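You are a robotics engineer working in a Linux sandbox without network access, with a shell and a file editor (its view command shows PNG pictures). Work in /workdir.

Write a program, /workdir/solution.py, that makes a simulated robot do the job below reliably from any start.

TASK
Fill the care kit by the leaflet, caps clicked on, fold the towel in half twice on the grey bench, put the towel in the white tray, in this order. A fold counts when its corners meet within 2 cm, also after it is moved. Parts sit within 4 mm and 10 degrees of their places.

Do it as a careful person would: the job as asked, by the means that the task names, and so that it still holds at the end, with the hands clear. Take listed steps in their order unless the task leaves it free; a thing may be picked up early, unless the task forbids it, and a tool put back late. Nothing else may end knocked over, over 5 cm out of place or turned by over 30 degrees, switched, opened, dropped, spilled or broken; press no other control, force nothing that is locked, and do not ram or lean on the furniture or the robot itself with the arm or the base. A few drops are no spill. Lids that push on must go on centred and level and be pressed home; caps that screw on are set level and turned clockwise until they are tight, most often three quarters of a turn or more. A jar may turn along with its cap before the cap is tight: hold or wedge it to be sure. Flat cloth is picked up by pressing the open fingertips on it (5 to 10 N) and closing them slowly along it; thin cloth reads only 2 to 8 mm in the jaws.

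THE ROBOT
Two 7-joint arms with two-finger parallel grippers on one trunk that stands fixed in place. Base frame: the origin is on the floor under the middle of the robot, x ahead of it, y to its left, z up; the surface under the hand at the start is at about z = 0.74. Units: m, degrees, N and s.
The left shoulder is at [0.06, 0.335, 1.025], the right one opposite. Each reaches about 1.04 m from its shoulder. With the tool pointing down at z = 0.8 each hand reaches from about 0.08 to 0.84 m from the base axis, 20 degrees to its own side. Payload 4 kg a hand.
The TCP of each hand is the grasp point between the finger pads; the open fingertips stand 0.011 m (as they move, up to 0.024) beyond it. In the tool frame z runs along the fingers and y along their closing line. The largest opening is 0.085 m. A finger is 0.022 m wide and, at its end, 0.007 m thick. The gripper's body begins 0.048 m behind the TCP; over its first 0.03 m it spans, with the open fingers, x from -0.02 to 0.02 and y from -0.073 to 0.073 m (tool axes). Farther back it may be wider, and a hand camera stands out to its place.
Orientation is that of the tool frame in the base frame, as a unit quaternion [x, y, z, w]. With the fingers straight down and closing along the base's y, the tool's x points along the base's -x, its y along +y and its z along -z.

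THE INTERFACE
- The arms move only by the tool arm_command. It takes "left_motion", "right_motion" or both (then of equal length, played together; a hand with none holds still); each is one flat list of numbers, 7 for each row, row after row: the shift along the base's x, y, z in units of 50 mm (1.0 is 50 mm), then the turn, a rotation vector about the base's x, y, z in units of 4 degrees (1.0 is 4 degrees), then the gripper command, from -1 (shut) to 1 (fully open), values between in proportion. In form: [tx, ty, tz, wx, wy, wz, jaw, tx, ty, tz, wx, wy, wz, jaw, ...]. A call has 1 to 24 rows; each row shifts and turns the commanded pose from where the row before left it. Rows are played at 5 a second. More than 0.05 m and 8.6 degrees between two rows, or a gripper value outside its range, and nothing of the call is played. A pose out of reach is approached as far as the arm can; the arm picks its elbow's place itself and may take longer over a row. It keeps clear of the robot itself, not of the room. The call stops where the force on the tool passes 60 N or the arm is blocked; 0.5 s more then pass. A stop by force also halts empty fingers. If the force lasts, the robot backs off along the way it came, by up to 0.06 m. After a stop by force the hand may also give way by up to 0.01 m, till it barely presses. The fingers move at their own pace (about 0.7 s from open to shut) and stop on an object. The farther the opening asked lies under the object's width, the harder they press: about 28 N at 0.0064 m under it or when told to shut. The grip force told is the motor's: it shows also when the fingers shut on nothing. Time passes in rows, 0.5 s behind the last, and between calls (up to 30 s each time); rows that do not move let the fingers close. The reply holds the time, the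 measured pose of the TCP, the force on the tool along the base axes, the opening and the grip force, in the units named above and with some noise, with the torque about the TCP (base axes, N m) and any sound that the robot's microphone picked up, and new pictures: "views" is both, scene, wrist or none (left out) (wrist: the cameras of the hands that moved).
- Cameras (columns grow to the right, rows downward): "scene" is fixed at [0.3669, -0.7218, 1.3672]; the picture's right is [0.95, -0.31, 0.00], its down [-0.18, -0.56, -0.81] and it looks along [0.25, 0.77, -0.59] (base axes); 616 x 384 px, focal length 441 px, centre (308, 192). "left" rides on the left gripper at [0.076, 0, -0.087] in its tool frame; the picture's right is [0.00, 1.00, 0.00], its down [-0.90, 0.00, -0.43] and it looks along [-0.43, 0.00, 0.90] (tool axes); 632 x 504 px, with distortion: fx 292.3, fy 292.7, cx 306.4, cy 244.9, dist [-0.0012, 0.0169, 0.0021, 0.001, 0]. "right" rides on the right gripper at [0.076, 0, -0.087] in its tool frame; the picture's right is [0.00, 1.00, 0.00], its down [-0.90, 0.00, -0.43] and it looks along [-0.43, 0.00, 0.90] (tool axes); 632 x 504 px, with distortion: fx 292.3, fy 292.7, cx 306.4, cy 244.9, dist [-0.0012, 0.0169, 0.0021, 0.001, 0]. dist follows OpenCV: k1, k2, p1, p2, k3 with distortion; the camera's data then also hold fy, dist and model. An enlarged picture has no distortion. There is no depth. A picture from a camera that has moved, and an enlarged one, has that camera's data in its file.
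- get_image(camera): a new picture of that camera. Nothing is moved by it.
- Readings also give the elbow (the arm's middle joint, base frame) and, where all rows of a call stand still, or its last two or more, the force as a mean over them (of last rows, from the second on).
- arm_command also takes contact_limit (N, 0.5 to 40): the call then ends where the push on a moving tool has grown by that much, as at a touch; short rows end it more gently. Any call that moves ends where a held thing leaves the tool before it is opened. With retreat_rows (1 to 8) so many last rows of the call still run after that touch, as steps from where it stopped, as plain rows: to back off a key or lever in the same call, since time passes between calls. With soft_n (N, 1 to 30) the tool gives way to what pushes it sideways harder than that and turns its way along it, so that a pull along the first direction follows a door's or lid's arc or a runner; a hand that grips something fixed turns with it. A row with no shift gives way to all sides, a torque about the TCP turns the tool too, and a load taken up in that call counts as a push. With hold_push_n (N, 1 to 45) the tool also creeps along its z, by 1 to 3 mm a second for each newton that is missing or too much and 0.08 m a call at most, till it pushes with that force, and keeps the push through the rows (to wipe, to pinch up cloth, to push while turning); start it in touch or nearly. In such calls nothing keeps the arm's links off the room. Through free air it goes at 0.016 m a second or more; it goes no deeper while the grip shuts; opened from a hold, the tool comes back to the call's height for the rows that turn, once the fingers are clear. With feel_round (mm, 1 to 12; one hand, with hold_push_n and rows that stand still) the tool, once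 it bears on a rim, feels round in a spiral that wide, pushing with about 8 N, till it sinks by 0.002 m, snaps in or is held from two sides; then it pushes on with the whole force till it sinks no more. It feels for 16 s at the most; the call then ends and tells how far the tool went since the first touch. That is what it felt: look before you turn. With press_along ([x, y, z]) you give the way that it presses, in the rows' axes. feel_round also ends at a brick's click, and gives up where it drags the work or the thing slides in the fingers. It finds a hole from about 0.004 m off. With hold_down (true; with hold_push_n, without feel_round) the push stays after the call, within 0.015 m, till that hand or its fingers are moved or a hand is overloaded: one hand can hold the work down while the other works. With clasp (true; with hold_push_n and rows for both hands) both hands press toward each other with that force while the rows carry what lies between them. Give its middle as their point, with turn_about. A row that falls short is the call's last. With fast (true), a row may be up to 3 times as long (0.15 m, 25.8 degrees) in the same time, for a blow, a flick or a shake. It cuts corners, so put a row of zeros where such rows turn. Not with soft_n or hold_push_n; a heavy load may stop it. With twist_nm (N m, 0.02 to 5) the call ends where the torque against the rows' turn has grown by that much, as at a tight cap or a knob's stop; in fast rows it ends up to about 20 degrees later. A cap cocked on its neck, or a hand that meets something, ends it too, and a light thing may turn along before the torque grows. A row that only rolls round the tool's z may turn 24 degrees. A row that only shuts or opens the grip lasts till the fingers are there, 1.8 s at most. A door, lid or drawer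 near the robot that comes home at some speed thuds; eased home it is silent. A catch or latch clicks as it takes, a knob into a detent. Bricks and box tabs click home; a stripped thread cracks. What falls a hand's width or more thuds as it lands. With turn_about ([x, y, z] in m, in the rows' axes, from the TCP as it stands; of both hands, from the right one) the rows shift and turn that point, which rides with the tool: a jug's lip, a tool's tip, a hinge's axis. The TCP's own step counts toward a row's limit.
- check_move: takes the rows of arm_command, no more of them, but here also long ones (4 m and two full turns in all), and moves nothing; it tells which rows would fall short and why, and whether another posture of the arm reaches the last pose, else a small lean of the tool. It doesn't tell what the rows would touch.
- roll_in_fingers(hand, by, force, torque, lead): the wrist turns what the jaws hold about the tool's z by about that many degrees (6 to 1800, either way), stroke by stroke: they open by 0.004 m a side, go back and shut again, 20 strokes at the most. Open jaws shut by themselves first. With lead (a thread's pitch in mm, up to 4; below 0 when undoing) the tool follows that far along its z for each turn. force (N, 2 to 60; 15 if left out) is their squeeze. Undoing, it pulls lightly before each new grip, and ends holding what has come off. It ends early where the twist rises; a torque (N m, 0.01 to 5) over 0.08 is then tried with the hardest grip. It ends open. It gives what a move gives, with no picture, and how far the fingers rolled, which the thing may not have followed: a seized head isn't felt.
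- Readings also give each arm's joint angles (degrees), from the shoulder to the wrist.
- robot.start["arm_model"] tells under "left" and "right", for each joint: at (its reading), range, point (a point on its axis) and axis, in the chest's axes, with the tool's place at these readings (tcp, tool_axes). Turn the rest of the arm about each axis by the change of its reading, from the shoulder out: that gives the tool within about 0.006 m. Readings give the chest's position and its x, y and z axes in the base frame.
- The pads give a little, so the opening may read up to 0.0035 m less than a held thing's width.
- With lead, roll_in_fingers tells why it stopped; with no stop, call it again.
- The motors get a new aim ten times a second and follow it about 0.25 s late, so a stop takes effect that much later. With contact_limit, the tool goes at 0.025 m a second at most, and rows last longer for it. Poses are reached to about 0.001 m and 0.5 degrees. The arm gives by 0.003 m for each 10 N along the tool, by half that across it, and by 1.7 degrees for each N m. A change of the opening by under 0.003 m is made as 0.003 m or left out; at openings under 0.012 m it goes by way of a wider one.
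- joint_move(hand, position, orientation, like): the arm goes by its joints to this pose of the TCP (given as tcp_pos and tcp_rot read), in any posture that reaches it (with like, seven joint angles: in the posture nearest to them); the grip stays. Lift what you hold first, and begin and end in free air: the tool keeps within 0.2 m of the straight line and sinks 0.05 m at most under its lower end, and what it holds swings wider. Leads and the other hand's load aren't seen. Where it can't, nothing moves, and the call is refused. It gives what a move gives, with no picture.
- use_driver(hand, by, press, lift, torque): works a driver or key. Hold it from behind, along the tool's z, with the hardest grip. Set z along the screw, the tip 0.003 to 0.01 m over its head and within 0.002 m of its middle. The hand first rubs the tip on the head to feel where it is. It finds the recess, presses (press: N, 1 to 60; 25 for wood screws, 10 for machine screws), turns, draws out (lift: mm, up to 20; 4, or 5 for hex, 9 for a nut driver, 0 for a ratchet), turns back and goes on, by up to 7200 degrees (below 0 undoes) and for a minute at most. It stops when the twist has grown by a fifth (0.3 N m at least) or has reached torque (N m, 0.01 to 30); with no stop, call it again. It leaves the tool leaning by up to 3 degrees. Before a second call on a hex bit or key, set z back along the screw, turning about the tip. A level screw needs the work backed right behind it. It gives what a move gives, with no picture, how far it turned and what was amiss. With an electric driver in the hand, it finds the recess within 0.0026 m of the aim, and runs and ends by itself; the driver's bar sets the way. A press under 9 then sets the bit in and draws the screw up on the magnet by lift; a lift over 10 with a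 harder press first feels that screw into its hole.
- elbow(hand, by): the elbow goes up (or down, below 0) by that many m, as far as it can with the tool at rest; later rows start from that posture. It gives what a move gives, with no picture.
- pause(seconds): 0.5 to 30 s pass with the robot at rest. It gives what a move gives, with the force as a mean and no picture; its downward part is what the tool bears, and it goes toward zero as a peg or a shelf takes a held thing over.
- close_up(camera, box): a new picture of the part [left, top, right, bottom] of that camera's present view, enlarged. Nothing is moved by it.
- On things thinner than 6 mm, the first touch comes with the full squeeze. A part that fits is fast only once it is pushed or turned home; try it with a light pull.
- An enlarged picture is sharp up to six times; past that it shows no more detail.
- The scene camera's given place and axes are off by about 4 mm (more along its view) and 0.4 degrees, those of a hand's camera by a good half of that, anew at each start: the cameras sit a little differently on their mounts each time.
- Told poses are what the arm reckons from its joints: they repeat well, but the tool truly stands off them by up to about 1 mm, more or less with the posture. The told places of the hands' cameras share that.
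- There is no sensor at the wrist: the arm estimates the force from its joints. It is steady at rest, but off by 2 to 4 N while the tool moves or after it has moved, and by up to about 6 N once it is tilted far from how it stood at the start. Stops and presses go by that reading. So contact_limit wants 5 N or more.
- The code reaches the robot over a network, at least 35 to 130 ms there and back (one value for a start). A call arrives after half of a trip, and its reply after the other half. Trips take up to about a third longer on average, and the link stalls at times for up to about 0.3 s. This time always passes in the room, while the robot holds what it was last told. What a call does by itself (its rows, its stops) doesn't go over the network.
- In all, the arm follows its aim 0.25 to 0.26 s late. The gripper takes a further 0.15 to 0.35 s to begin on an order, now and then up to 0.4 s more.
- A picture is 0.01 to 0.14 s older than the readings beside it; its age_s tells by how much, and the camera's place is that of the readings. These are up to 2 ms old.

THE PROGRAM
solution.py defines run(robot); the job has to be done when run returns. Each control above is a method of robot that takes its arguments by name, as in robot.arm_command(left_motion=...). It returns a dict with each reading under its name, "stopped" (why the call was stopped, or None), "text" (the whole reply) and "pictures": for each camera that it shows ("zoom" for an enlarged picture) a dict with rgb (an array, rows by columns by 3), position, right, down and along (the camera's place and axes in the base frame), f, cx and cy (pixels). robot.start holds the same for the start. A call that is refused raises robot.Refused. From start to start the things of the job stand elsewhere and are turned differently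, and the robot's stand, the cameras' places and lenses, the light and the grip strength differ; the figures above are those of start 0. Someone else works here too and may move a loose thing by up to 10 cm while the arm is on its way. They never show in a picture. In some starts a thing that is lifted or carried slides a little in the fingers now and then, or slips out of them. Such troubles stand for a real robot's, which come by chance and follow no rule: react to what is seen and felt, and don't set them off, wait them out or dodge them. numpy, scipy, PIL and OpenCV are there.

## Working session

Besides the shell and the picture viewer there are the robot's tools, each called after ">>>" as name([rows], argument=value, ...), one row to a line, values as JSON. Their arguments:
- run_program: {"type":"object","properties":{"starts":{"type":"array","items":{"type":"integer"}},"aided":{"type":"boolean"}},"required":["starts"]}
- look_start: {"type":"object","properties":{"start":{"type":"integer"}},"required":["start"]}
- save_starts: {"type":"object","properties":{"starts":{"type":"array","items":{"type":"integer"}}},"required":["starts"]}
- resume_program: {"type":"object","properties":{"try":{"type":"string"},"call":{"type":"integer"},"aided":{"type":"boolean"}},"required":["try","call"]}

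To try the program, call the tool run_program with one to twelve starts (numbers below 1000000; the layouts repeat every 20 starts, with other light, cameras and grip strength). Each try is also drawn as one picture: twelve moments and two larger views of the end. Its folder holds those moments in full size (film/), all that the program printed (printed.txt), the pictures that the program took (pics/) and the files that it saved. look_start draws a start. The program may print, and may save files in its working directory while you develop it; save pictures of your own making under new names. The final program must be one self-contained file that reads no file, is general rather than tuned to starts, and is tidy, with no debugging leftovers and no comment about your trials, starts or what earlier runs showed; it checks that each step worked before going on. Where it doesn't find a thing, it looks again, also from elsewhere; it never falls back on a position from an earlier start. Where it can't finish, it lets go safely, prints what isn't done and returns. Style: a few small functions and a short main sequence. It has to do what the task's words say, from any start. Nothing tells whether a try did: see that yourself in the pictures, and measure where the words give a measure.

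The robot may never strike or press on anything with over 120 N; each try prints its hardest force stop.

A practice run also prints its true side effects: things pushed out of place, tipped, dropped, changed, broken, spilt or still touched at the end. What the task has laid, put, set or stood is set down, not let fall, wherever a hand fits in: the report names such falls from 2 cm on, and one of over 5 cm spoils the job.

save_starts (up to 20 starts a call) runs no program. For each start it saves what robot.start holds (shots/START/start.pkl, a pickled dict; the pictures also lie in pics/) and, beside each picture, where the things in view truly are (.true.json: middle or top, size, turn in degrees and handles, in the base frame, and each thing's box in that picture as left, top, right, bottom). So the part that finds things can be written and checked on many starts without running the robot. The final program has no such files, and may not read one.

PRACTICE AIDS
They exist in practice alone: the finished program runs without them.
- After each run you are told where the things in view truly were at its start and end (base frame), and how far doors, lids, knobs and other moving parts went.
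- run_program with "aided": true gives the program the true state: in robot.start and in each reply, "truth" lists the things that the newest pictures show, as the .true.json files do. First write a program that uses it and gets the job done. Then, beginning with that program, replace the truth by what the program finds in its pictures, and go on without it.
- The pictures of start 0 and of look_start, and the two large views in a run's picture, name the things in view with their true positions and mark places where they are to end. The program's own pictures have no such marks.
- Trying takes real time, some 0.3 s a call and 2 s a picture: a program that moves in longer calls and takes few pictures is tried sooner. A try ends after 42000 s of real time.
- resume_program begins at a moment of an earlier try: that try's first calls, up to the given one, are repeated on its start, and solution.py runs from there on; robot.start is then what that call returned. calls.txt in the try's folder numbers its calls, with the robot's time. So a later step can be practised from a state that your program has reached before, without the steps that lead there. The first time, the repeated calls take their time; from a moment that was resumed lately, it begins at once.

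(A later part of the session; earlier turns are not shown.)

>>> run_program(starts=[343,383,385,386,389,391,392,393,394,395,396,397], aided=true)

```text
start 343: the program ran to its end; ended at 372 s after 167 calls; force stops 0; side effects: none; picture: runs/082_start343/film.png
truly, at the start (base frame, m): white tray middle [0.532, -0.418, 0.751], turned -14.0 degrees; lens mist bottle middle [0.591, -0.428, 0.781], turned -14.0 degrees; black dust blower middle [0.48, -0.403, 0.79], turned -14.0 degrees; anti-fog dropper middle [0.46, -0.46, 0.774], turned -14.0 degrees; seal grease pot middle [0.518, -0.474, 0.761], turned -14.0 degrees; purple lens brush middle [0.577, -0.488, 0.773], turned -14.0 degrees; yellow swab tube middle [0.54, -0.416, 0.775], turned -14.0 degrees; blue mist cap middle [0.441, -0.513, 0.756], turned -14.0 degrees; green dropper cap middle [0.571, -0.545, 0.754], turned -14.0 degrees; orange grease lid middle [0.487, -0.524, 0.749], turned -14.0 degrees; purple brush cap middle [0.532, -0.535, 0.757], turned -14.0 degrees; towel middle [0.608, 0.063, 0.767], its own corners [[0.701, 0.018, 0.741], [0.673, 0.116, 0.741], [0.528, 0.081, 0.741], [0.565, -0.004, 0.741]], 29% lying open; grey bench top [0.748, -0.336, 0.74], turned 90.0 degrees; white tray top [0.519, -0.471, 0.744], turned -14.0 degrees
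truly, at the end (base frame, m): white tray middle [0.532, -0.418, 0.751], turned -14.0 degrees; black dust blower middle [0.48, -0.403, 0.79], turned -14.0 degrees; yellow swab tube middle [0.54, -0.416, 0.775], turned -14.0 degrees; towel middle [0.576, 0.036, 0.745], its own corners [[0.5, 0.114, 0.746], [0.535, 0.079, 0.743], [0.516, 0.104, 0.746], [0.504, 0.106, 0.741]], 28% lying open; care kit leaflet middle [0.872, -0.231, 0.873], turned -77.0 degrees

start 383: the program ran to its end; ended at 380 s after 169 calls; force stops 0; side effects: none; picture: runs/082_start383/film.png
truly, at the start (base frame, m): white tray middle [0.532, -0.418, 0.751], turned -14.0 degrees; lens mist bottle middle [0.591, -0.428, 0.781], turned -14.0 degrees; black dust blower middle [0.48, -0.403, 0.79], turned -14.0 degrees; anti-fog dropper middle [0.46, -0.46, 0.774], turned -14.0 degrees; seal grease pot middle [0.518, -0.474, 0.761], turned -14.0 degrees; purple lens brush middle [0.577, -0.489, 0.773], turned -14.0 degrees; yellow swab tube middle [0.54, -0.416, 0.775], turned -14.0 degrees; blue mist cap middle [0.441, -0.513, 0.756], turned -14.0 degrees; green dropper cap middle [0.571, -0.545, 0.754], turned -14.0 degrees; orange grease lid middle [0.487, -0.524, 0.749], turned -14.0 degrees; purple brush cap middle [0.532, -0.535, 0.757], turned -14.0 degrees; towel middle [0.608, 0.062, 0.767], its own corners [[0.701, 0.018, 0.741], [0.673, 0.116, 0.741], [0.528, 0.081, 0.741], [0.565, -0.004, 0.741]], 29% lying open; grey bench top [0.748, -0.336, 0.74], turned 90.0 degrees; white tray top [0.519, -0.471, 0.744], turned -14.0 degrees
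truly, at the end (base frame, m): white tray middle [0.532, -0.418, 0.751], turned -14.0 degrees; lens mist bottle middle [0.591, -0.428, 0.781], turned -14.0 degrees; black dust blower middle [0.48, -0.403, 0.79], turned -14.0 degrees; anti-fog dropper middle [0.46, -0.46, 0.774], turned -14.0 degrees; seal grease pot middle [0.518, -0.474, 0.761], turned -14.0 degrees; purple lens brush middle [0.577, -0.489, 0.773], turned -14.0 degrees; yellow swab tube middle [0.54, -0.416, 0.775], turned -14.0 degrees; blue mist cap middle [0.441, -0.513, 0.756], turned -14.0 degrees; green dropper cap middle [0.571, -0.545, 0.754], turned -14.0 degrees; orange grease lid middle [0.487, -0.524, 0.749], turned -14.0 degrees; purple brush cap middle [0.532, -0.535, 0.757], turned -14.0 degrees; towel middle [0.579, 0.036, 0.745], its own corners [[0.507, 0.106, 0.742], [0.538, 0.084, 0.744], [0.519, 0.111, 0.742], [0.508, 0.104, 0.741]], 27% lying open; grey bench top [0.748, -0.336, 0.74], turned 90.0 degrees; white tray top [0.519, -0.471, 0.744], turned -14.0 degrees; care kit leaflet middle [0.871, -0.231, 0.873], turned -77.0 degrees

start 385: the program ran to its end; ended at 401 s after 171 calls; force stops 0; side effects: none; picture: runs/082_start385/film.png
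truly, at the start (base frame, m): white tray middle [0.418, -0.405, 0.751], turned 83.0 degrees; lens mist bottle middle [0.421, -0.345, 0.781], turned 83.0 degrees; black dust blower middle [0.41, -0.458, 0.79], turned 83.0 degrees; anti-fog dropper middle [0.469, -0.471, 0.774], turned 83.0 degrees; seal grease pot middle [0.476, -0.411, 0.761], turned 83.0 degrees; purple lens brush middle [0.483, -0.352, 0.773], turned 83.0 degrees; yellow swab tube middle [0.415, -0.397, 0.775], turned 83.0 degrees; blue mist cap middle [0.524, -0.483, 0.756], turned 83.0 degrees; green dropper cap middle [0.539, -0.35, 0.754], turned 83.0 degrees; orange grease lid middle [0.529, -0.437, 0.749], turned 83.0 degrees; purple brush cap middle [0.535, -0.39, 0.757], turned 83.0 degrees; towel middle [0.478, 0.033, 0.767], its own corners [[0.577, -0.004, 0.742], [0.542, 0.095, 0.741], [0.397, 0.036, 0.742], [0.442, -0.039, 0.741]], 28% lying open; grey bench top [0.598, -0.336, 0.74], turned 90.0 degrees; white tray top [0.473, -0.411, 0.744], turned 83.0 degrees; care kit leaflet middle [0.724, -0.221, 0.873], turned -96.0 degrees
truly, at the end (base frame, m): white tray middle [0.418, -0.405, 0.751], turned 83.0 degrees; lens mist bottle middle [0.421, -0.345, 0.781], turned 83.0 degrees; black dust blower middle [0.41, -0.458, 0.79], turned 83.0 degrees; anti-fog dropper middle [0.469, -0.471, 0.774], turned 83.0 degrees; seal grease pot middle [0.476, -0.411, 0.761], turned 83.0 degrees; purple lens brush middle [0.483, -0.352, 0.773], turned 83.0 degrees; yellow swab tube middle [0.415, -0.397, 0.775], turned 83.0 degrees; blue mist cap middle [0.524, -0.483, 0.756], turned 83.0 degrees; green dropper cap middle [0.539, -0.35, 0.754], turned 83.0 degrees; orange grease lid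 middle [0.529, -0.437, 0.749], turned 83.0 degrees; purple brush cap middle [0.535, -0.39, 0.757], turned 83.0 degrees; towel middle [0.43, 0.013, 0.746], its own corners [[0.355, -0.06, 0.746], [0.357, -0.051, 0.746], [0.355, -0.046, 0.746], [0.362, -0.059, 0.741]], 26% lying open; grey bench top [0.598, -0.336, 0.74], turned 90.0 degrees; white tray top [0.473, -0.411, 0.744], turned 83.0 degrees; care kit leaflet middle [0.724, -0.221, 0.873], turned -96.0 degrees

start 386: the program ran to its end; ended at 397 s after 168 calls; force stops 0; side effects: none; picture: runs/082_start386/film.png
truly, at the start (base frame, m): white tray middle [0.565, -0.218, 0.751], turned -14.0 degrees; lens mist bottle middle [0.624, -0.229, 0.781], turned -14.0 degrees; black dust blower middle [0.513, -0.203, 0.79], turned -14.0 degrees; anti-fog dropper middle [0.493, -0.259, 0.774], turned -14.0 degrees; seal grease pot middle [0.551, -0.274, 0.761], turned -14.0 degrees; purple lens brush middle [0.609, -0.289, 0.773], turned -14.0 degrees; yellow swab tube middle [0.573, -0.216, 0.775], turned -14.0 degrees; blue mist cap middle [0.473, -0.312, 0.756], turned -14.0 degrees; green dropper cap middle [0.603, -0.345, 0.754], turned -14.0 degrees; orange grease lid middle [0.519, -0.324, 0.749], turned -14.0 degrees; purple brush cap middle [0.564, -0.335, 0.757], turned -14.0 degrees; towel middle [0.511, 0.222, 0.769], its own corners [[0.609, 0.171, 0.744], [0.582, 0.27, 0.741], [0.433, 0.236, 0.742], [0.469, 0.169, 0.741]], 29% lying open; grey bench top [0.748, -0.186, 0.74], turned 90.0 degrees; white tray top [0.552, -0.271, 0.744], turned -14.0 degrees; care kit leaflet middle [0.868, -0.064, 0.873], turned -91.0 degrees
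truly, at the end (base frame, m): white tray middle [0.565, -0.218, 0.751], turned -14.0 degrees; lens mist bottle middle [0.624, -0.229, 0.781], turned -14.0 degrees; black dust blower middle [0.513, -0.203, 0.79], turned -14.0 degrees; anti-fog dropper middle [0.493, -0.259, 0.774], turned -14.0 degrees; seal grease pot middle [0.551, -0.274, 0.761], turned -14.0 degrees; purple lens brush middle [0.609, -0.289, 0.773], turned -14.0 degrees; yellow swab tube middle [0.573, -0.216, 0.775], turned -14.0 degrees; blue mist cap middle [0.473, -0.312, 0.756], turned -14.0 degrees; green dropper cap middle [0.603, -0.345, 0.754], turned -14.0 degrees; orange grease lid middle [0.519, -0.324, 0.749], turned -14.0 degrees; purple brush cap middle [0.564, -0.335, 0.757], turned -14.0 degrees; towel middle [0.573, 0.191, 0.745], its own corners [[0.501, 0.269, 0.744], [0.505, 0.262, 0.751], [0.514, 0.267, 0.747], [0.502, 0.258, 0.741]], 28% lying open; grey bench top [0.748, -0.186, 0.74], turned 90.0 degrees; white tray top [0.552, -0.271, 0.744], turned -14.0 degrees; care kit leaflet middle [0.868, -0.064, 0.873], turned -91.0 degrees

start 389: the program ran to its end; ended at 373 s after 166 calls; force stops 0; side effects: none; picture: runs/082_start389/film.png
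truly, at the start (base frame, m): white tray middle [0.533, -0.183, 0.751], turned -176.0 degrees; lens mist bottle middle [0.473, -0.191, 0.781], turned -176.0 degrees; black dust blower middle [0.587, -0.182, 0.79], turned -176.0 degrees; anti-fog dropper middle [0.589, -0.121, 0.774], turned -176.0 degrees; seal grease pot middle [0.529, -0.125, 0.761], turned -176.0 degrees; purple lens brush middle [0.469, -0.129, 0.773], turned -176.0 degrees; yellow swab tube middle [0.526, -0.187, 0.775], turned -176.0 degrees; blue mist cap middle [0.592, -0.065, 0.756], turned -176.0 degrees; green dropper cap middle [0.458, -0.073, 0.754], turned -176.0 degrees; orange grease lid middle [0.545, -0.068, 0.749], turned -176.0 degrees; purple brush cap middle [0.498, -0.071, 0.757], turned -176.0 degrees; towel middle [0.571, 0.153, 0.77], its own corners [[0.656, 0.087, 0.745], [0.645, 0.192, 0.741], [0.493, 0.175, 0.742], [0.519, 0.091, 0.741]], 28% lying open; grey bench top [0.748, -0.236, 0.74], turned 90.0 degrees; white tray top [0.53, -0.128, 0.744], turned -176.0 degrees
truly, at the end (base frame, m): white tray middle [0.533, -0.183, 0.751], turned -176.0 degrees; lens mist bottle middle [0.473, -0.191, 0.781], turned -176.0 degrees; black dust blower middle [0.587, -0.182, 0.79], turned -176.0 degrees; anti-fog dropper middle [0.589, -0.121, 0.774], turned -176.0 degrees; seal grease pot middle [0.529, -0.125, 0.761], turned -176.0 degrees; purple lens brush middle [0.469, -0.129, 0.773], turned -176.0 degrees; yellow swab tube middle [0.526, -0.187, 0.775], turned -176.0 degrees; blue mist cap middle [0.592, -0.065, 0.756], turned -176.0 degrees; green dropper cap middle [0.458, -0.073, 0.754], turned -176.0 degrees; orange grease lid middle [0.545, -0.068, 0.749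], turned -176.0 degrees; purple brush cap middle [0.498, -0.071, 0.757], turned -176.0 degrees; towel middle [0.584, 0.13, 0.746], its own corners [[0.509, 0.209, 0.748], [0.52, 0.198, 0.76], [0.51, 0.185, 0.746], [0.522, 0.206, 0.741]], 28% lying open; grey bench top [0.748, -0.236, 0.74], turned 90.0 degrees; white tray top [0.53, -0.128, 0.744], turned -176.0 degrees; care kit leaflet middle [0.868, -0.1, 0.873], turned -90.0 degrees

start 391: the program ran to its end; ended at 346 s after 147 calls; force stops 0; side effects: none; picture: runs/082_start391/film.png
truly, at the start (base frame, m): white tray middle [0.417, -0.382, 0.751], turned 165.0 degrees; lens mist bottle middle [0.358, -0.371, 0.781], turned 165.0 degrees; black dust blower middle [0.469, -0.398, 0.79], turned 165.0 degrees; anti-fog dropper middle [0.49, -0.342, 0.774], turned 165.0 degrees; seal grease pot middle [0.432, -0.326, 0.761], turned 165.0 degrees; purple lens brush middle [0.374, -0.311, 0.773], turned 165.0 degrees; yellow swab tube middle [0.409, -0.384, 0.775], turned 165.0 degrees; blue mist cap middle [0.51, -0.289, 0.756], turned 165.0 degrees; green dropper cap middle [0.381, -0.255, 0.754], turned 165.0 degrees; orange grease lid middle [0.465, -0.277, 0.749], turned 165.0 degrees; purple brush cap middle [0.419, -0.265, 0.757], turned 165.0 degrees; towel middle [0.366, 0.024, 0.766], its own corners [[0.445, -0.044, 0.741], [0.458, 0.054, 0.741], [0.29, 0.058, 0.741], [0.308, -0.03, 0.741]], 28% lying open; grey bench top [0.598, -0.386, 0.74], turned 90.0 degrees; white tray top [0.431, -0.329, 0.744], turned 165.0 degrees; care kit leaflet middle [0.726, -0.322, 0.873], turned -86.0 degrees; teal t-shirt middle [0.607, -0.906, 0.772], its own corners (two of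 the hem, then the upper outer ends) [[0.593, -0.821, 0.742], [0.611, -0.898, 0.741], [0.509, -0.954, 0.741], [0.681, -0.849, 0.741]], the middle of its top edge [0.579, -0.996, 0.742], 21% lying open
truly, at the end (base frame, m): white tray middle [0.417, -0.382, 0.751], turned 165.0 degrees; lens mist bottle middle [0.358, -0.371, 0.781], turned 165.0 degrees; black dust blower middle [0.469, -0.398, 0.79], turned 165.0 degrees; anti-fog dropper middle [0.49, -0.342, 0.774], turned 165.0 degrees; seal grease pot middle [0.432, -0.326, 0.761], turned 165.0 degrees; purple lens brush middle [0.374, -0.311, 0.773], turned 165.0 degrees; yellow swab tube middle [0.409, -0.384, 0.775], turned 165.0 degrees; blue mist cap middle [0.51, -0.289, 0.756], turned 165.0 degrees; green dropper cap middle [0.381, -0.255, 0.754], turned 165.0 degrees; orange grease lid middle [0.465, -0.277, 0.749], turned 165.0 degrees; purple brush cap middle [0.419, -0.265, 0.757], turned 165.0 degrees; towel middle [0.444, 0.088, 0.742], its own corners [[0.296, -0.054, 0.754], [0.296, 0.232, 0.746], [0.593, 0.227, 0.741], [0.585, -0.06, 0.743]], 99% lying open; grey bench top [0.598, -0.386, 0.74], turned 90.0 degrees; white tray top [0.431, -0.329, 0.744], turned 165.0 degrees; care kit leaflet middle [0.726, -0.322, 0.873], turned -86.0 degrees

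start 392: the program ran to its end; ended at 390 s after 170 calls; force stops 0; side effects: none; picture: runs/082_start392/film.png
truly, at the start (base frame, m): white tray middle [0.419, -0.351, 0.751], turned -99.0 degrees; lens mist bottle middle [0.413, -0.411, 0.781], turned -99.0 degrees; black dust blower middle [0.43, -0.298, 0.79], turned -99.0 degrees; anti-fog dropper middle [0.371, -0.283, 0.774], turned -99.0 degrees; seal grease pot middle [0.362, -0.342, 0.761], turned -99.0 degrees; purple lens brush middle [0.352, -0.401, 0.773], turned -99.0 degrees; yellow swab tube middle [0.422, -0.359, 0.775], turned -99.0 degrees; blue mist cap middle [0.317, -0.268, 0.756], turned -99.0 degrees; green dropper cap middle [0.296, -0.4, 0.754], turned -99.0 degrees; orange grease lid middle [0.309, -0.314, 0.749], turned -99.0 degrees; purple brush cap middle [0.302, -0.361, 0.757], turned -99.0 degrees; towel middle [0.463, 0.112, 0.769], its own corners [[0.533, 0.032, 0.743], [0.544, 0.136, 0.741], [0.391, 0.149, 0.742], [0.4, 0.061, 0.741]], 28% lying open; grey bench top [0.598, -0.336, 0.74], turned 90.0 degrees; white tray top [0.365, -0.342, 0.744], turned -99.0 degrees; care kit leaflet middle [0.721, -0.206, 0.873], turned -85.0 degrees
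truly, at the end (base frame, m): white tray middle [0.419, -0.351, 0.751], turned -99.0 degrees; lens mist bottle middle [0.413, -0.411, 0.781], turned -99.0 degrees; black dust blower middle [0.43, -0.298, 0.79], turned -99.0 degrees; anti-fog dropper middle [0.371, -0.283, 0.774], turned -99.0 degrees; seal grease pot middle [0.362, -0.342, 0.761], turned -99.0 degrees; purple lens brush middle [0.352, -0.401, 0.773], turned -99.0 degrees; yellow swab tube middle [0.422, -0.359, 0.775], turned -99.0 degrees; blue mist cap middle [0.317, -0.268, 0.756], turned -99.0 degrees; green dropper cap middle [0.296, -0.4, 0.754], turned -99.0 degrees; orange grease lid middle [0.309, -0.314, 0.749], turned -99.0 degrees; purple brush cap middle [0.302, -0.361, 0.757], turned -99.0 degrees; towel middle [0.426, 0.019, 0.746], its own corners [[0.363, -0.061, 0.746], [0.349, -0.044, 0.749], [0.354, -0.047, 0.749], [0.356, -0.051, 0.741]], 27% lying open; grey bench top [0.598, -0.336, 0.74], turned 90.0 degrees; white tray top [0.365, -0.342, 0.744], turned -99.0 degrees; care kit leaflet middle [0.721, -0.206, 0.873], turned -85.0 degrees

start 393: the program ran to its end; ended at 397 s after 169 calls; force stops 0; side effects: none; picture: runs/082_start393/film.png
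truly, at the start (base frame, m): white tray middle [0.503, -0.4, 0.751], turned -90.0 degrees; lens mist bottle middle [0.507, -0.46, 0.781], turned -90.0 degrees; black dust blower middle [0.505, -0.346, 0.79], turned -90.0 degrees; anti-fog dropper middle [0.445, -0.34, 0.774], turned -90.0 degrees; seal grease pot middle [0.445, -0.4, 0.761], turned -90.0 degrees; purple lens brush middle [0.445, -0.46, 0.773], turned -90.0 degrees; yellow swab tube middle [0.507, -0.407, 0.775], turned -90.0 degrees; blue mist cap middle [0.389, -0.334, 0.756], turned -90.0 degrees; green dropper cap middle [0.389, -0.468, 0.754], turned -90.0 degrees; orange grease lid middle [0.389, -0.381, 0.749], turned -90.0 degrees; purple brush cap middle [0.389, -0.428, 0.757], turned -90.0 degrees; towel middle [0.531, 0.025, 0.768], its own corners [[0.625, -0.022, 0.744], [0.596, 0.074, 0.741], [0.448, 0.036, 0.741], [0.487, -0.046, 0.741]], 29% lying open; grey bench top [0.698, -0.336, 0.74], turned 90.0 degrees; white tray top [0.448, -0.4, 0.744], turned -90.0 degrees
truly, at the end (base frame, m): white tray middle [0.503, -0.4, 0.751], turned -90.0 degrees; lens mist bottle middle [0.507, -0.46, 0.781], turned -90.0 degrees; black dust blower middle [0.505, -0.346, 0.79], turned -90.0 degrees; anti-fog dropper middle [0.445, -0.34, 0.774], turned -90.0 degrees; seal grease pot middle [0.445, -0.4, 0.761], turned -90.0 degrees; purple lens brush middle [0.445, -0.46, 0.773], turned -90.0 degrees; yellow swab tube middle [0.507, -0.407, 0.775], turned -90.0 degrees; blue mist cap middle [0.389, -0.334, 0.756], turned -90.0 degrees; green dropper cap middle [0.389, -0.468, 0.754], turned -90.0 degrees; orange grease lid middle [0.389, -0.381, 0.749], turned -90.0 degrees; purple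 brush cap middle [0.389, -0.428, 0.757], turned -90.0 degrees; towel middle [0.534, 0.034, 0.746], its own corners [[0.455, 0.101, 0.746], [0.465, 0.105, 0.75], [0.461, 0.099, 0.749], [0.464, 0.104, 0.741]], 26% lying open; grey bench top [0.698, -0.336, 0.74], turned 90.0 degrees; white tray top [0.448, -0.4, 0.744], turned -90.0 degrees; care kit leaflet middle [0.825, -0.217, 0.873], turned -85.0 degrees

start 394: the program ran to its end; ended at 524 s after 226 calls; force stops 0; side effects: none; picture: runs/082_start394/film.png
truly, at the start (base frame, m): white tray middle [0.515, -0.288, 0.751], turned 178.0 degrees; lens mist bottle middle [0.455, -0.29, 0.781], turned 178.0 degrees; black dust blower middle [0.569, -0.292, 0.79], turned 178.0 degrees; anti-fog dropper middle [0.577, -0.232, 0.774], turned 178.0 degrees; seal grease pot middle [0.517, -0.23, 0.761], turned 178.0 degrees; purple lens brush middle [0.457, -0.229, 0.773], turned 178.0 degrees; yellow swab tube middle [0.508, -0.292, 0.775], turned 178.0 degrees; blue mist cap middle [0.584, -0.176, 0.756], turned 178.0 degrees; green dropper cap middle [0.45, -0.172, 0.754], turned 178.0 degrees; orange grease lid middle [0.537, -0.175, 0.749], turned 178.0 degrees; purple brush cap middle [0.49, -0.173, 0.757], turned 178.0 degrees; towel middle [0.496, 0.072, 0.771], its own corners [[0.602, 0.046, 0.741], [0.551, 0.141, 0.741], [0.421, 0.068, 0.742], [0.473, 0.017, 0.741]], 29% lying open; grey bench top [0.698, -0.286, 0.74], turned 90.0 degrees; white tray top [0.517, -0.233, 0.744], turned 178.0 degrees; care kit leaflet middle [0.827, -0.172, 0.873], turned -87.0 degrees
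truly, at the end (base frame, m): white tray middle [0.515, -0.288, 0.751], turned 178.0 degrees; lens mist bottle middle [0.455, -0.29, 0.781], turned 178.0 degrees; black dust blower middle [0.569, -0.292, 0.79], turned 178.0 degrees; anti-fog dropper middle [0.577, -0.232, 0.774], turned 178.0 degrees; seal grease pot middle [0.517, -0.23, 0.761], turned 178.0 degrees; purple lens brush middle [0.457, -0.229, 0.773], turned 178.0 degrees; yellow swab tube middle [0.508, -0.292, 0.775], turned 178.0 degrees; blue mist cap middle [0.584, -0.176, 0.756], turned 178.0 degrees; green dropper cap middle [0.45, -0.172, 0.754], turned 178.0 degrees; orange grease lid middle [0.537, -0.175, 0.749], turned 178.0 degrees; purple brush cap middle [0.49, -0.173, 0.757], turned 178.0 degrees; towel middle [0.53, 0.083, 0.746], its own corners [[0.453, 0.152, 0.742], [0.463, 0.156, 0.751], [0.463, 0.15, 0.752], [0.463, 0.156, 0.741]], 27% lying open; grey bench top [0.698, -0.286, 0.74], turned 90.0 degrees; care kit leaflet middle [0.827, -0.172, 0.873], turned -87.0 degrees

start 395: the program ran to its end; ended at 414 s after 172 calls; force stops 0; side effects: none; picture: runs/082_start395/film.png
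truly, at the start (base frame, m): white tray middle [0.511, -0.341, 0.751], turned -175.0 degrees; lens mist bottle middle [0.452, -0.35, 0.781], turned -175.0 degrees; black dust blower middle [0.565, -0.338, 0.79], turned -175.0 degrees; anti-fog dropper middle [0.566, -0.278, 0.774], turned -175.0 degrees; seal grease pot middle [0.506, -0.283, 0.761], turned -175.0 degrees; purple lens brush middle [0.447, -0.288, 0.773], turned -175.0 degrees; yellow swab tube middle [0.504, -0.345, 0.775], turned -175.0 degrees; blue mist cap middle [0.568, -0.222, 0.756], turned -175.0 degrees; green dropper cap middle [0.434, -0.233, 0.754], turned -175.0 degrees; orange grease lid middle [0.521, -0.226, 0.749], turned -175.0 degrees; purple brush cap middle [0.474, -0.229, 0.757], turned -175.0 degrees; towel middle [0.483, 0.056, 0.769], its own corners [[0.567, -0.013, 0.741], [0.558, 0.096, 0.741], [0.41, 0.082, 0.742], [0.431, 0.009, 0.741]], 29% lying open; grey bench top [0.648, -0.336, 0.74], turned 90.0 degrees; white tray top [0.507, -0.286, 0.744], turned -175.0 degrees; care kit leaflet middle [0.773, -0.239, 0.873], turned -85.0 degrees
truly, at the end (base frame, m): white tray middle [0.511, -0.341, 0.751], turned -175.0 degrees; lens mist bottle middle [0.452, -0.35, 0.781], turned -175.0 degrees; black dust blower middle [0.565, -0.338, 0.79], turned -175.0 degrees; anti-fog dropper middle [0.566, -0.278, 0.774], turned -175.0 degrees; seal grease pot middle [0.506, -0.283, 0.761], turned -175.0 degrees; purple lens brush middle [0.447, -0.288, 0.773], turned -175.0 degrees; yellow swab tube middle [0.504, -0.345, 0.775], turned -175.0 degrees; blue mist cap middle [0.568, -0.222, 0.756], turned -175.0 degrees; green dropper cap middle [0.434, -0.233, 0.754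], turned -175.0 degrees; orange grease lid middle [0.521, -0.226, 0.749], turned -175.0 degrees; purple brush cap middle [0.474, -0.229, 0.757], turned -175.0 degrees; towel middle [0.482, 0.031, 0.746], its own corners [[0.413, 0.106, 0.747], [0.413, 0.1, 0.75], [0.415, 0.106, 0.752], [0.414, 0.1, 0.741]], 27% lying open; grey bench top [0.648, -0.336, 0.74], turned 90.0 degrees; white tray top [0.507, -0.286, 0.744], turned -175.0 degrees; care kit leaflet middle [0.774, -0.239, 0.873], turned -85.0 degrees

start 396: the program ran to its end; ended at 375 s after 169 calls; force stops 0; side effects: none; picture: runs/082_start396/film.png
truly, at the start (base frame, m): white tray middle [0.538, -0.286, 0.751], turned -148.0 degrees; lens mist bottle middle [0.489, -0.321, 0.781], turned -148.0 degrees; black dust blower middle [0.585, -0.26, 0.79], turned -148.0 degrees; anti-fog dropper middle [0.559, -0.205, 0.774], turned -148.0 degrees; seal grease pot middle [0.508, -0.237, 0.761], turned -148.0 degrees; purple lens brush middle [0.457, -0.269, 0.773], turned -148.0 degrees; yellow swab tube middle [0.534, -0.293, 0.775], turned -148.0 degrees; blue mist cap middle [0.534, -0.155, 0.756], turned -148.0 degrees; green dropper cap middle [0.42, -0.225, 0.754], turned -148.0 degrees; orange grease lid middle [0.494, -0.18, 0.749], turned -148.0 degrees; purple brush cap middle [0.454, -0.204, 0.757], turned -148.0 degrees; towel middle [0.635, 0.043, 0.769], its own corners [[0.728, -0.009, 0.744], [0.707, 0.091, 0.741], [0.554, 0.055, 0.742], [0.591, -0.025, 0.741]], 28% lying open; grey bench top [0.748, -0.336, 0.74], turned 90.0 degrees; white tray top [0.509, -0.24, 0.744], turned -148.0 degrees
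truly, at the end (base frame, m): white tray middle [0.538, -0.286, 0.751], turned -148.0 degrees; lens mist bottle middle [0.489, -0.321, 0.781], turned -148.0 degrees; black dust blower middle [0.585, -0.26, 0.79], turned -148.0 degrees; anti-fog dropper middle [0.559, -0.205, 0.774], turned -148.0 degrees; seal grease pot middle [0.508, -0.237, 0.761], turned -148.0 degrees; purple lens brush middle [0.457, -0.269, 0.773], turned -148.0 degrees; yellow swab tube middle [0.534, -0.293, 0.775], turned -148.0 degrees; blue mist cap middle [0.534, -0.155, 0.756], turned -148.0 degrees; green dropper cap middle [0.42, -0.225, 0.754], turned -148.0 degrees; orange grease lid middle [0.494, -0.18, 0.749], turned -148.0 degrees; purple brush cap middle [0.454, -0.204, 0.757], turned -148.0 degrees; towel middle [0.587, 0.036, 0.746], its own corners [[0.516, 0.109, 0.744], [0.513, 0.102, 0.75], [0.518, 0.106, 0.749], [0.518, 0.106, 0.741]], 26% lying open; white tray top [0.509, -0.24, 0.744], turned -148.0 degrees; care kit leaflet middle [0.868, -0.2, 0.873], turned -90.0 degrees

start 397: the program ran to its end; ended at 395 s after 169 calls; force stops 0; side effects: none; picture: runs/082_start397/film.png
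truly, at the start (base frame, m): white tray middle [0.55, -0.323, 0.751], turned 31.0 degrees; lens mist bottle middle [0.599, -0.288, 0.781], turned 31.0 degrees; black dust blower middle [0.503, -0.349, 0.79], turned 31.0 degrees; anti-fog dropper middle [0.529, -0.404, 0.774], turned 31.0 degrees; seal grease pot middle [0.58, -0.372, 0.761], turned 31.0 degrees; purple lens brush middle [0.632, -0.341, 0.773], turned 31.0 degrees; yellow swab tube middle [0.554, -0.316, 0.775], turned 31.0 degrees; blue mist cap middle [0.553, -0.454, 0.756], turned 31.0 degrees; green dropper cap middle [0.667, -0.385, 0.754], turned 31.0 degrees; orange grease lid middle [0.593, -0.43, 0.749], turned 31.0 degrees; purple brush cap middle [0.633, -0.406, 0.757], turned 31.0 degrees; towel middle [0.6, 0.142, 0.771], its own corners [[0.697, 0.094, 0.744], [0.667, 0.192, 0.741], [0.521, 0.15, 0.742], [0.561, 0.069, 0.741]], 28% lying open; grey bench top [0.748, -0.236, 0.74], turned 90.0 degrees; white tray top [0.579, -0.37, 0.744], turned 31.0 degrees; care kit leaflet middle [0.872, -0.126, 0.873], turned -99.0 degrees
truly, at the end (base frame, m): white tray middle [0.55, -0.323, 0.751], turned 31.0 degrees; lens mist bottle middle [0.599, -0.288, 0.781], turned 31.0 degrees; black dust blower middle [0.503, -0.349, 0.79], turned 31.0 degrees; anti-fog dropper middle [0.529, -0.404, 0.774], turned 31.0 degrees; seal grease pot middle [0.58, -0.372, 0.761], turned 31.0 degrees; purple lens brush middle [0.632, -0.341, 0.773], turned 31.0 degrees; yellow swab tube middle [0.554, -0.316, 0.775], turned 31.0 degrees; blue mist cap middle [0.553, -0.454, 0.756], turned 31.0 degrees; green dropper cap middle [0.667, -0.385, 0.754], turned 31.0 degrees; orange grease lid middle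 [0.593, -0.43, 0.749], turned 31.0 degrees; purple brush cap middle [0.633, -0.406, 0.757], turned 31.0 degrees; towel middle [0.582, 0.139, 0.745], its own corners [[0.503, 0.212, 0.742], [0.521, 0.208, 0.752], [0.513, 0.205, 0.751], [0.508, 0.203, 0.741]], 27% lying open; grey bench top [0.748, -0.236, 0.74], turned 90.0 degrees; white tray top [0.579, -0.37, 0.744], turned 31.0 degrees; care kit leaflet middle [0.872, -0.126, 0.873], turned -99.0 degrees
```

```bash
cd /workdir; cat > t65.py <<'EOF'
"""effect of the strokes"""
import sys,glob,numpy as np,itertools
m=lambda c:round(max(np.linalg.norm(a-b) for a,b in itertools.combinations(c,2)))
f=lambda v:','.join(str(int(x)) for x in v)
for r in sys.argv[1:]:
  for d in sorted(glob.glob(f'runs/{r}_start*')):
    L=open(d+'/log.txt').read().split('\n')
    C=lambda i:np.array(eval(L[i+1].strip().split(']]')[0]+']]'))
    idx=lambda s,a=0:[i for i,l in enumerate(L) if l.startswith(s) and i>a]
    print(d[5:8],d[-3:],[l[:70] for l in L if l.startswith(('Beginning','Not done','SPOILT','RIDGED','!!'))],'P',len(idx('pressed')),'F',len(idx('held')))
    for i in idx('FOLD1'):
        c=C(i); o=np.argsort(-c[:,1]); ar=C([j for j in idx('arc') if j<i][-1])
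        (bl,tl),(br,tr)=[p[np.argsort(ar[p,2])] for p in(o[:2],o[2:])]
        sm=idx('smooth',i); sk=idx('stroked',i); fi=idx('find',i)
        if not sm: continue
        print('   R',*[f(C(k)[tr]-C(k)[br]) for k in(i,sk[0],sm[0],fi[2])],'moved',f(C(sm[0])[br]-c[br]),'  L',*[f(C(k)[tl]-C(k)[bl]) for k in(i,sk[1],sm[1],fi[0])],'moved',f(C(sm[1])[bl]-c[bl]))
        print('   ',*[f"{t} {' '.join(f(C(k)[j]-C(k)[br]) for j in(tr,tl,bl))} ={m(C(k))} |" for t in('FOLD2','F2pressed','F2after','END') for k in idx(t,i)[:1]])
EOF
python3 t65.py 082
```

```text
082 343 [] P 1 F 2
   R 7,-1,10 4,-3,7 3,-2,7 -3,-1,7 moved -64,1,0   L 50,-39,15 17,-22,2 22,-30,20 22,-30,20 moved -26,15,0
    FOLD2 -9,-3,6 26,23,2 3,3,5 =44 | F2pressed -8,-3,2 27,24,1 4,2,3 =44 | F2after -9,-3,6 27,25,2 2,3,5 =46 | END -4,8,5 31,-27,2 12,-2,5 =50 |
082 383 [] P 1 F 2
   R -2,0,2 -3,1,1 -3,1,1 -3,1,1 moved 0,0,0   L 26,-29,16 1,-6,2 6,-9,9 7,-10,11 moved -25,18,0
    FOLD2 -3,1,1 20,27,2 -2,3,3 =35 | F2after -3,0,1 19,27,2 -6,2,1 =35 | END -1,2,1 30,-20,3 11,7,1 =38 |
082 385 [] P 1 F 2
   R 0,-2,6 -4,2,4 -3,2,8 -3,1,8 moved -2,0,0   L 0,-4,2 -1,-4,2 -1,-4,2 -1,-4,2 moved 0,0,0
    FOLD2 -5,-1,4 2,-3,6 2,-1,7 =8 | F2pressed -4,-1,1 2,-3,2 2,-1,4 =7 | F2after -5,-1,4 2,-3,5 2,-1,7 =8 | END -7,-1,5 -5,8,5 -7,13,5 =16 |
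082 386 [] P 1 F 2
   R 12,0,13 6,0,4 7,-1,6 2,2,7 moved -26,-2,0   L 10,1,1 10,1,0 10,0,0 10,0,0 moved -12,10,-1
    FOLD2 -4,-4,2 6,0,11 -4,3,7 =14 | F2after -9,-2,2 -3,-2,9 -9,4,7 =12 | END -1,11,3 3,4,10 12,9,6 =16 |
082 389 [] P 1 F 2
   R 9,-9,13 -3,-7,11 -2,-7,11 -1,-7,11 moved -23,5,0   L -10,-12,-2 -23,-10,-2 -21,-10,-2 -21,-10,-2 moved 6,1,0
    FOLD2 -3,-10,9 5,-9,19 17,-22,4 =28 | F2after -4,-10,7 4,-10,18 16,-22,4 =27 | END -13,3,7 -2,-8,19 -12,-21,5 =25 |
082 391 ['RIDGED', 'Beginning anew: the corners are not clean', 'Not done: fold the towel twice, put the towel in the tray (dev time li'] P 1 F 3
082 392 ['RIDGED'] P 1 F 2
   R 6,-3,8 2,-2,4 3,-2,7 2,-2,7 moved 0,0,0   L 7,-10,2 -4,-7,-1 -4,-7,-1 -4,-7,-1 moved 0,0,1
    FOLD2 4,-10,2 -3,-1,11 1,-8,10 =15 | F2pressed 5,-10,0 -3,-4,8 3,-8,7 =13 | F2after 5,-10,2 -4,-2,9 2,-7,8 =14 | END 7,-10,5 -7,7,8 -2,4,8 =22 |
082 393 [] P 1 F 2
   R 7,-8,15 1,-8,4 5,-7,14 5,-7,14 moved -2,1,0   L 5,-13,1 5,-19,0 5,-18,0 5,-18,0 moved -3,1,0
    FOLD2 1,-11,3 11,0,11 10,-14,11 =20 | F2after 1,-11,3 2,-9,10 7,-17,8 =20 | END -9,-3,5 1,1,9 -3,-5,8 =11 |
082 394 ['RIDGED'] P 2 F 3
   R 12,-4,1 10,-6,2 11,-7,3 10,-6,3 moved -33,0,0   L -5,-8,0 -8,-6,0 -8,-6,0 -8,-6,0 moved 7,-1,0
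    FOLD2 2,-10,0 -1,-9,8 7,-13,9 =17 | F2pressed 2,-9,1 0,-9,2 7,-12,3 =14 | F2after 2,-9,0 -1,-8,7 7,-11,8 =15 | END -10,-4,1 0,0,10 0,-6,11 =14 |
082 395 ['RIDGED'] P 1 F 2
   R 7,-1,12 -6,-1,4 -5,0,10 -4,-1,11 moved -4,1,0   L 3,-10,2 -1,-6,1 4,-6,2 4,-6,2 moved -32,19,0
    FOLD2 -7,-3,4 1,-10,8 -3,-10,10 =14 | F2after -7,-3,4 0,-10,7 -4,-10,10 =15 | END -1,6,6 -1,0,9 1,6,11 =13 |
082 396 [] P 1 F 2
   R 1,0,10 -2,0,3 -1,1,10 0,1,10 moved 0,0,0   L 8,-8,2 9,-7,1 6,-6,2 6,-6,2 moved -28,16,0
    FOLD2 -3,-2,4 12,-7,11 4,-10,14 =18 | F2pressed -3,-2,1 6,-12,2 5,-11,3 =14 | F2after -3,-2,4 7,-12,6 4,-11,7 =15 | END -2,3,3 -5,-4,9 0,0,8 =11 |
082 397 [] P 1 F 2
   R 0,-2,5 -9,1,4 -9,1,4 -10,1,4 moved -16,3,0   L 4,-14,1 1,-17,0 1,-17,0 1,-17,0 moved 2,0,1
    FOLD2 -9,-3,1 0,7,12 0,-4,12 =17 | F2pressed -9,-3,1 1,8,3 1,-4,3 =15 | F2after -9,-3,1 0,8,11 -1,-4,9 =17 | END -5,9,1 13,5,11 5,2,10 =21 |
```

```bash
cd /workdir; cat > t66.py <<'EOF'
"""first pinch: own corners 1 / 0 in the tool frames when lifted, against the later curl"""
import sys,glob,json,re,numpy as np,itertools
f=lambda v:','.join(str(int(round(x))) for x in v)
rows=[]
for r in sys.argv[1:]:
  for d in sorted(glob.glob(f'runs/{r}_start*')):
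    L=open(d+'/log.txt').read().split('\n')
    C=lambda i:np.array(eval(L[i+1].strip().split(']]')[0]+']]'))
    idx=lambda s,a=0:[i for i,l in enumerate(L) if l.startswith(s) and i>a]
    P=lambda i:[np.array(eval(x))*1000-[0,0,740+24] for x in re.findall(r'\|[lr] (\[[^\]]*\])',L[i])]
    if not idx('lifted') or not idx('pressed'): continue
    p=idx('pressed')[0]; li=idx('lifted',p)
    if not li: continue
    li=li[0]; c=C(li); a,b=P(li); lk=idx('look',li)
    w=re.findall(r' w([\d.]+)',L[li])
    out=f"{int(d[-3:])%20:2d} {d[5:8]} {d[-3:]} w{w[0]},{w[1]} pinch-c1 {f((P(p)[0]-C(p)[1])[:2]):8s} lifted c1 {f(c[1]-a):12s} |{np.linalg.norm(c[1]-a):3.0f} c0 {f(c[0]-b):12s} |{np.linalg.norm(c[0]-b):3.0f} P{len(idx('pressed'))}F{len(idx('held'))}"
    lo=[L[j].split('off')[1].strip() for j in range(len(L)) if 'left off' in L[j]]
    f1=idx('FOLD1')
    if f1 and len(idx('pressed'))==1: k=C(f1[0]); out+=f" F1 {f(k[1]-k[2])}"
    f2=idx('FOLD2')
    if f2 and len(idx('pressed'))==1: k=C(f2[0]); out+=f" F2 {f(k[1]-k[2])}"
    rows.append(out+'  '+(lo[1].replace(' ','') if len(lo)>1 else ''))
print('\n'.join(sorted(rows)))
EOF
python3 t66.py 070 077 078 080 082
```

```text
 0 070 320 w3.2,2.9 pinch-c1 -6,19    lifted c1 16,-44,3     | 47 c0 4,8,7        | 11 P1F2 F1 -3,-4,0 F2 -6,0,-2  [[-20,0,-22]]w1.9
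 0 077 340 w5.6,7.6 pinch-c1 -1,9     lifted c1 11,-28,-10   | 32 c0 4,31,-25     | 40 P1F2 F1 -4,-6,0 F2 -3,0,-1  [[-24,2,-13]]w2.0
 0 080 380 w3.6,7.1 pinch-c1 -8,16    lifted c1 15,-36,-2    | 39 c0 29,31,-10    | 44 P1F2 F1 3,7,0 F2 5,-11,1  [[-25,1,-22]]w2.0
 1 070 321 w9.7,6.5 pinch-c1 -13,18   lifted c1 17,-40,-2    | 44 c0 0,5,9        | 10 P1F2 F1 3,-7,2 F2 0,6,-3  [[-21,1,-22]]w1.9
 1 077 341 w3.1,4.1 pinch-c1 -14,19   lifted c1 24,-33,-17   | 44 c0 0,-5,3       |  6 P4F2  [[-22,-8,-18]]w2.0
 1 080 381 w2.7,4.0 pinch-c1 -17,15   lifted c1 30,-31,-14   | 45 c0 0,3,9        |  9 P1F4 F1 -3,1,1 F2 -3,1,0  [[-22,1,-24]]w2.0
 2 070 322 w8.0,8.3 pinch-c1 -5,6     lifted c1 21,-22,-7    | 31 c0 1,1,12       | 12 P1F2 F1 -4,-1,2 F2 -5,-4,-2  [[-21,3,-24]]w1.9
 2 077 342 w3.5,3.5 pinch-c1 -3,5     lifted c1 0,-3,-3      |  4 c0 0,3,10       | 10 P1F2 F1 -3,-5,1 F2 -3,0,-1  [[-25,-7,-24]]w2.0
 3 070 323 w2.9,2.5 pinch-c1 7,11     lifted c1 19,-4,-17    | 26 c0 19,22,-2     | 29 P1F2 F1 6,-7,1 F2 5,11,-2  [[-21,-8,-13]]w2.1
 3 077 343 w2.7,3.9 pinch-c1 8,11     lifted c1 19,-5,-16    | 25 c0 -2,-4,13     | 14 P1F2 F1 11,-7,11 F2 22,18,-5  [[-10,12,-5]]w2.0
 3 082 343 w3.1,4.7 pinch-c1 7,9      lifted c1 20,-2,-17    | 26 c0 -3,-7,12     | 14 P1F2 F1 50,-39,15 F2 23,20,-3  [[10,15,23]]w2.0
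 3 082 383 w2.9,3.1 pinch-c1 7,11     lifted c1 19,-6,-15    | 25 c0 1,-3,-10     | 10 P1F2 F1 26,-29,16 F2 22,24,-1  [[5,14,6]]w2.1
 4 070 324 w3.2,2.6 pinch-c1 -29,36   lifted c1 16,-41,8     | 45 c0 -2,33,-6     | 34 P1F2 F1 0,-1,2 F2 0,-3,-2  [[-20,2,-23]]w1.9
 4 078 344 w3.2,2.8 pinch-c1 -29,31   lifted c1 27,-31,-5    | 41 c0 11,32,-3     | 34 P2F3  [[-29,0,-22]]w1.6
 5 070 325 w4.0,3.2 pinch-c1 -11,12   lifted c1 10,-33,1     | 34 c0 0,6,5        |  8 P1F2 F1 -1,-6,2 F2 -6,1,-2  [[-20,2,-23]]w2.0
 5 078 345 w4.8,4.0 pinch-c1 -17,13   lifted c1 18,-22,-2    | 28 c0 -1,6,10      | 12 P2F4  [[-26,-5,-25]]w1.6
 5 082 385 w4.0,4.0 pinch-c1 -13,12   lifted c1 21,-24,-12   | 34 c0 1,2,8        |  8 P1F2 F1 0,-4,2 F2 0,-2,-1  [[-24,0,-23]]w1.5
 6 070 326 w4.0,4.0 pinch-c1 -14,21   lifted c1 23,-27,-5    | 36 c0 1,7,-3       |  8 P2F2  [[-21,11,-27]]w1.5
 6 078 346 w3.3,8.7 pinch-c1 -12,24   lifted c1 10,-38,-4    | 39 c0 -1,6,5       |  8 P5F3  [[-19,-10,-15]]w2.1
 6 082 386 w3.6,2.4 pinch-c1 -9,24    lifted c1 15,-32,-13   | 38 c0 2,9,1        |  9 P1F2 F1 10,1,1 F2 10,-3,4  [[-19,-12,-20]]w1.6
 7 070 327 w9.3,6.7 pinch-c1 -6,11    lifted c1 19,-27,12    | 35 c0 2,3,13       | 13 P1F2 F1 -6,-2,2 F2 -7,-2,-3  [[-21,2,-24]]w2.0
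 7 078 347 w3.5,8.7 pinch-c1 -6,10    lifted c1 5,-10,-8     | 14 c0 -10,-10,-19  | 24 P2F3  [[-29,-2,-22]]w2.0
 8 070 328 w3.1,8.1 pinch-c1 -24,8    lifted c1 32,-44,-4    | 55 c0 0,-12,8      | 14 P1F2 F1 -1,0,2 F2 -1,-2,-2  [[-23,2,-18]]w2.1
 8 078 348 w2.8,7.6 pinch-c1 -22,6    lifted c1 31,-48,-15   | 59 c0 0,-12,6      | 13 P4F1  
 9 078 349 w3.6,2.4 pinch-c1 -5,18    lifted c1 5,-28,-7     | 29 c0 13,38,-9     | 41 P2F3  [[-28,-2,-24]]w2.0
 9 082 389 w3.6,3.2 pinch-c1 -3,20    lifted c1 -3,-35,2     | 35 c0 1,-8,6       | 10 P1F2 F1 -10,-12,-2 F2 -12,13,15  [[-21,-14,-20]]w1.6
10 070 330 w3.6,3.6 pinch-c1 1,7      lifted c1 13,-29,-9    | 33 c0 0,2,7        |  7 P1F2 F1 2,2,1 F2 2,-3,0  [[-24,1,-17]]w2.0
10 078 350 w3.6,7.3 pinch-c1 3,7      lifted c1 11,-13,3     | 17 c0 1,7,9        | 11 P5F2  [[-28,-3,-22]]w2.1
10 080 370 w3.2,2.4 pinch-c1 3,10     lifted c1 10,-13,-14   | 22 c0 9,47,16      | 50 P1F2 F1 4,-11,2 F2 3,4,-2  [[-25,1,-14]]w2.1
11 070 331 w5.1,3.2 pinch-c1 -16,0    lifted c1 0,-4,-4      |  6 c0 0,-4,7       |  8 P1F2 F1 -3,-10,4 F2 -7,8,-1  [[-22,1,-15]]w1.9
11 078 351 w3.6,5.5 pinch-c1 -18,-1   lifted c1 19,-18,-8    | 27 c0 0,10,11      | 15 P2F4  [[-24,1,-24]]w2.1
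11 080 371 w5.7,3.4 pinch-c1 -18,-2   lifted c1 1,-4,-6      |  7 c0 -1,7,5       |  9 P1F2 F1 -2,-6,5 F2 -5,4,-8  [[-20,2,-27]]w1.9
11 082 391 w6.7,3.7 pinch-c1 -17,-1   lifted c1 2,-8,-5      | 10 c0 0,-8,5       |  9 P1F3  [[-20,1,-22]]w1.9
12 077 332 w6.0,6.9 pinch-c1 6,23     lifted c1 4,-36,-2     | 36 c0 0,-3,12      | 12 P1F2 F1 0,2,2 F2 0,-5,-1  [[-24,-7,-23]]w1.5
12 078 352 w3.1,5.1 pinch-c1 5,19     lifted c1 21,19,-37    | 47 c0 2,-10,-5     | 11 P2F4  [[-25,-6,-15]]w2.0
12 080 372 w3.1,4.1 pinch-c1 5,25     lifted c1 4,-35,-8     | 36 c0 1,-11,-3     | 11 P1F2 F1 5,-4,1 F2 2,1,-2  [[-18,-10,-25]]w1.7
12 082 392 w3.6,6.4 pinch-c1 5,23     lifted c1 -10,-34,-3   | 36 c0 0,-9,7       | 11 P1F2 F1 7,-10,2 F2 -4,7,1  [[-19,-12,-21]]w2.0
13 077 333 w2.9,6.8 pinch-c1 0,22     lifted c1 7,-26,-7     | 28 c0 2,-2,11      | 11 P1F2 F1 -3,-4,0 F2 -3,1,1  [[-25,-1,-26]]w1.5
13 078 353 w2.7,3.7 pinch-c1 2,20     lifted c1 8,-26,-8     | 28 c0 1,-6,4       |  7 P2F4  [[-23,-11,-22]]w2.0
13 080 373 w2.8,3.6 pinch-c1 0,21     lifted c1 7,-26,-7     | 28 c0 0,-10,0      | 10 P1F2 F1 4,-7,1 F2 2,3,-3  [[-20,-11,-23]]w1.6
13 082 393 w3.1,3.6 pinch-c1 2,21     lifted c1 8,-26,-7     | 28 c0 0,-11,4      | 12 P1F2 F1 5,-13,1 F2 1,14,0  [[-20,-9,-15]]w2.0
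14 077 334 w6.7,3.2 pinch-c1 -12,14   lifted c1 15,-44,-9    | 47 c0 0,0,-13      | 13 P1F2 F1 -7,-9,-1 F2 -10,5,0  [[-23,0,-19]]w1.9
14 078 354 w2.9,4.4 pinch-c1 -5,11    lifted c1 12,-33,-5    | 35 c0 -2,-15,6     | 16 P2F3  [[-27,-2,-18]]w2.0
14 080 374 w7.6,2.8 pinch-c1 -10,19   lifted c1 19,-34,-18   | 43 c0 0,4,-2       |  4 P1F2 F1 0,-13,0 F2 -2,9,1  [[-22,0,-21]]w2.0
14 082 394 w3.2,8.3 pinch-c1 -9,20    lifted c1 24,-28,6     | 37 c0 2,-4,10      | 11 P2F3  [[-27,0,-22]]w1.9
15 077 335 w2.7,3.6 pinch-c1 -5,19    lifted c1 11,-13,-23   | 29 c0 0,-11,9      | 14 P1F2 F1 4,-10,3 F2 5,11,-4  [[-19,-10,-15]]w1.5
15 078 355 w3.2,4.4 pinch-c1 -4,18    lifted c1 3,-35,-7     | 36 c0 0,-15,5      | 16 P2F3  [[-28,-2,-23]]w1.5
15 080 375 w3.9,5.2 pinch-c1 -5,17    lifted c1 1,-27,-14    | 30 c0 -1,-2,2      |  3 P4F2  [[-23,-4,-4]]w2.1
15 082 395 w3.6,8.8 pinch-c1 -2,16    lifted c1 6,-21,-4     | 22 c0 -2,-15,-8    | 17 P1F2 F1 3,-10,2 F2 4,0,-2  [[-22,0,-15]]w1.6
16 077 336 w3.5,2.4 pinch-c1 -8,18    lifted c1 6,-32,-7     | 33 c0 31,42,20     | 56 P5F2  [[-24,0,-25]]w1.9
16 080 376 w3.7,2.8 pinch-c1 -3,23    lifted c1 5,-30,-9     | 32 c0 3,6,9        | 11 P1F2 F1 5,-11,2 F2 -3,7,2  [[-19,-10,-19]]w1.6
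16 082 396 w3.9,8.0 pinch-c1 -4,23    lifted c1 3,-29,-8     | 30 c0 3,4,9        | 10 P1F2 F1 8,-8,2 F2 8,3,-3  [[-17,-10,-15]]w2.1
17 077 337 w3.5,2.6 pinch-c1 -2,21    lifted c1 -1,-36,-6    | 37 c0 38,30,22     | 53 P1F2 F1 7,-5,1 F2 1,0,-2  [[-15,-14,-20]]w1.6
17 080 377 w3.6,2.3 pinch-c1 -3,22    lifted c1 4,-30,-9     | 32 c0 39,19,8      | 44 P1F2 F1 5,-5,2 F2 3,0,-2  [[-18,-11,-19]]w2.1
17 082 397 w3.5,4.0 pinch-c1 -6,25    lifted c1 8,-32,-1     | 33 c0 3,2,8        |  9 P1F2 F1 4,-14,1 F2 0,11,0  [[-18,-13,-19]]w1.6
18 077 338 w3.7,4.1 pinch-c1 -5,27    lifted c1 10,-31,-3    | 33 c0 0,8,13       | 15 P1F2 F1 2,-4,2 F2 -2,2,-1  [[-18,-10,-21]]w1.5
18 080 378 w2.9,3.2 pinch-c1 -7,24    lifted c1 7,-30,-15    | 34 c0 0,-2,-7      |  7 P1F2 F1 9,-11,2 F2 9,6,-5  [[-17,-10,-20]]w1.6
19 077 339 w3.6,4.3 pinch-c1 -15,1    lifted c1 17,-21,-4    | 27 c0 0,-3,10      | 10 P1F2 F1 6,0,2 F2 7,-2,1  [[-16,-11,-15]]w2.2
19 080 379 w3.2,7.0 pinch-c1 -14,1    lifted c1 18,-20,7     | 28 c0 0,-12,9      | 15 P1F2 F1 2,2,0 F2 4,-4,1  [[-23,-5,-19]]w1.6
```

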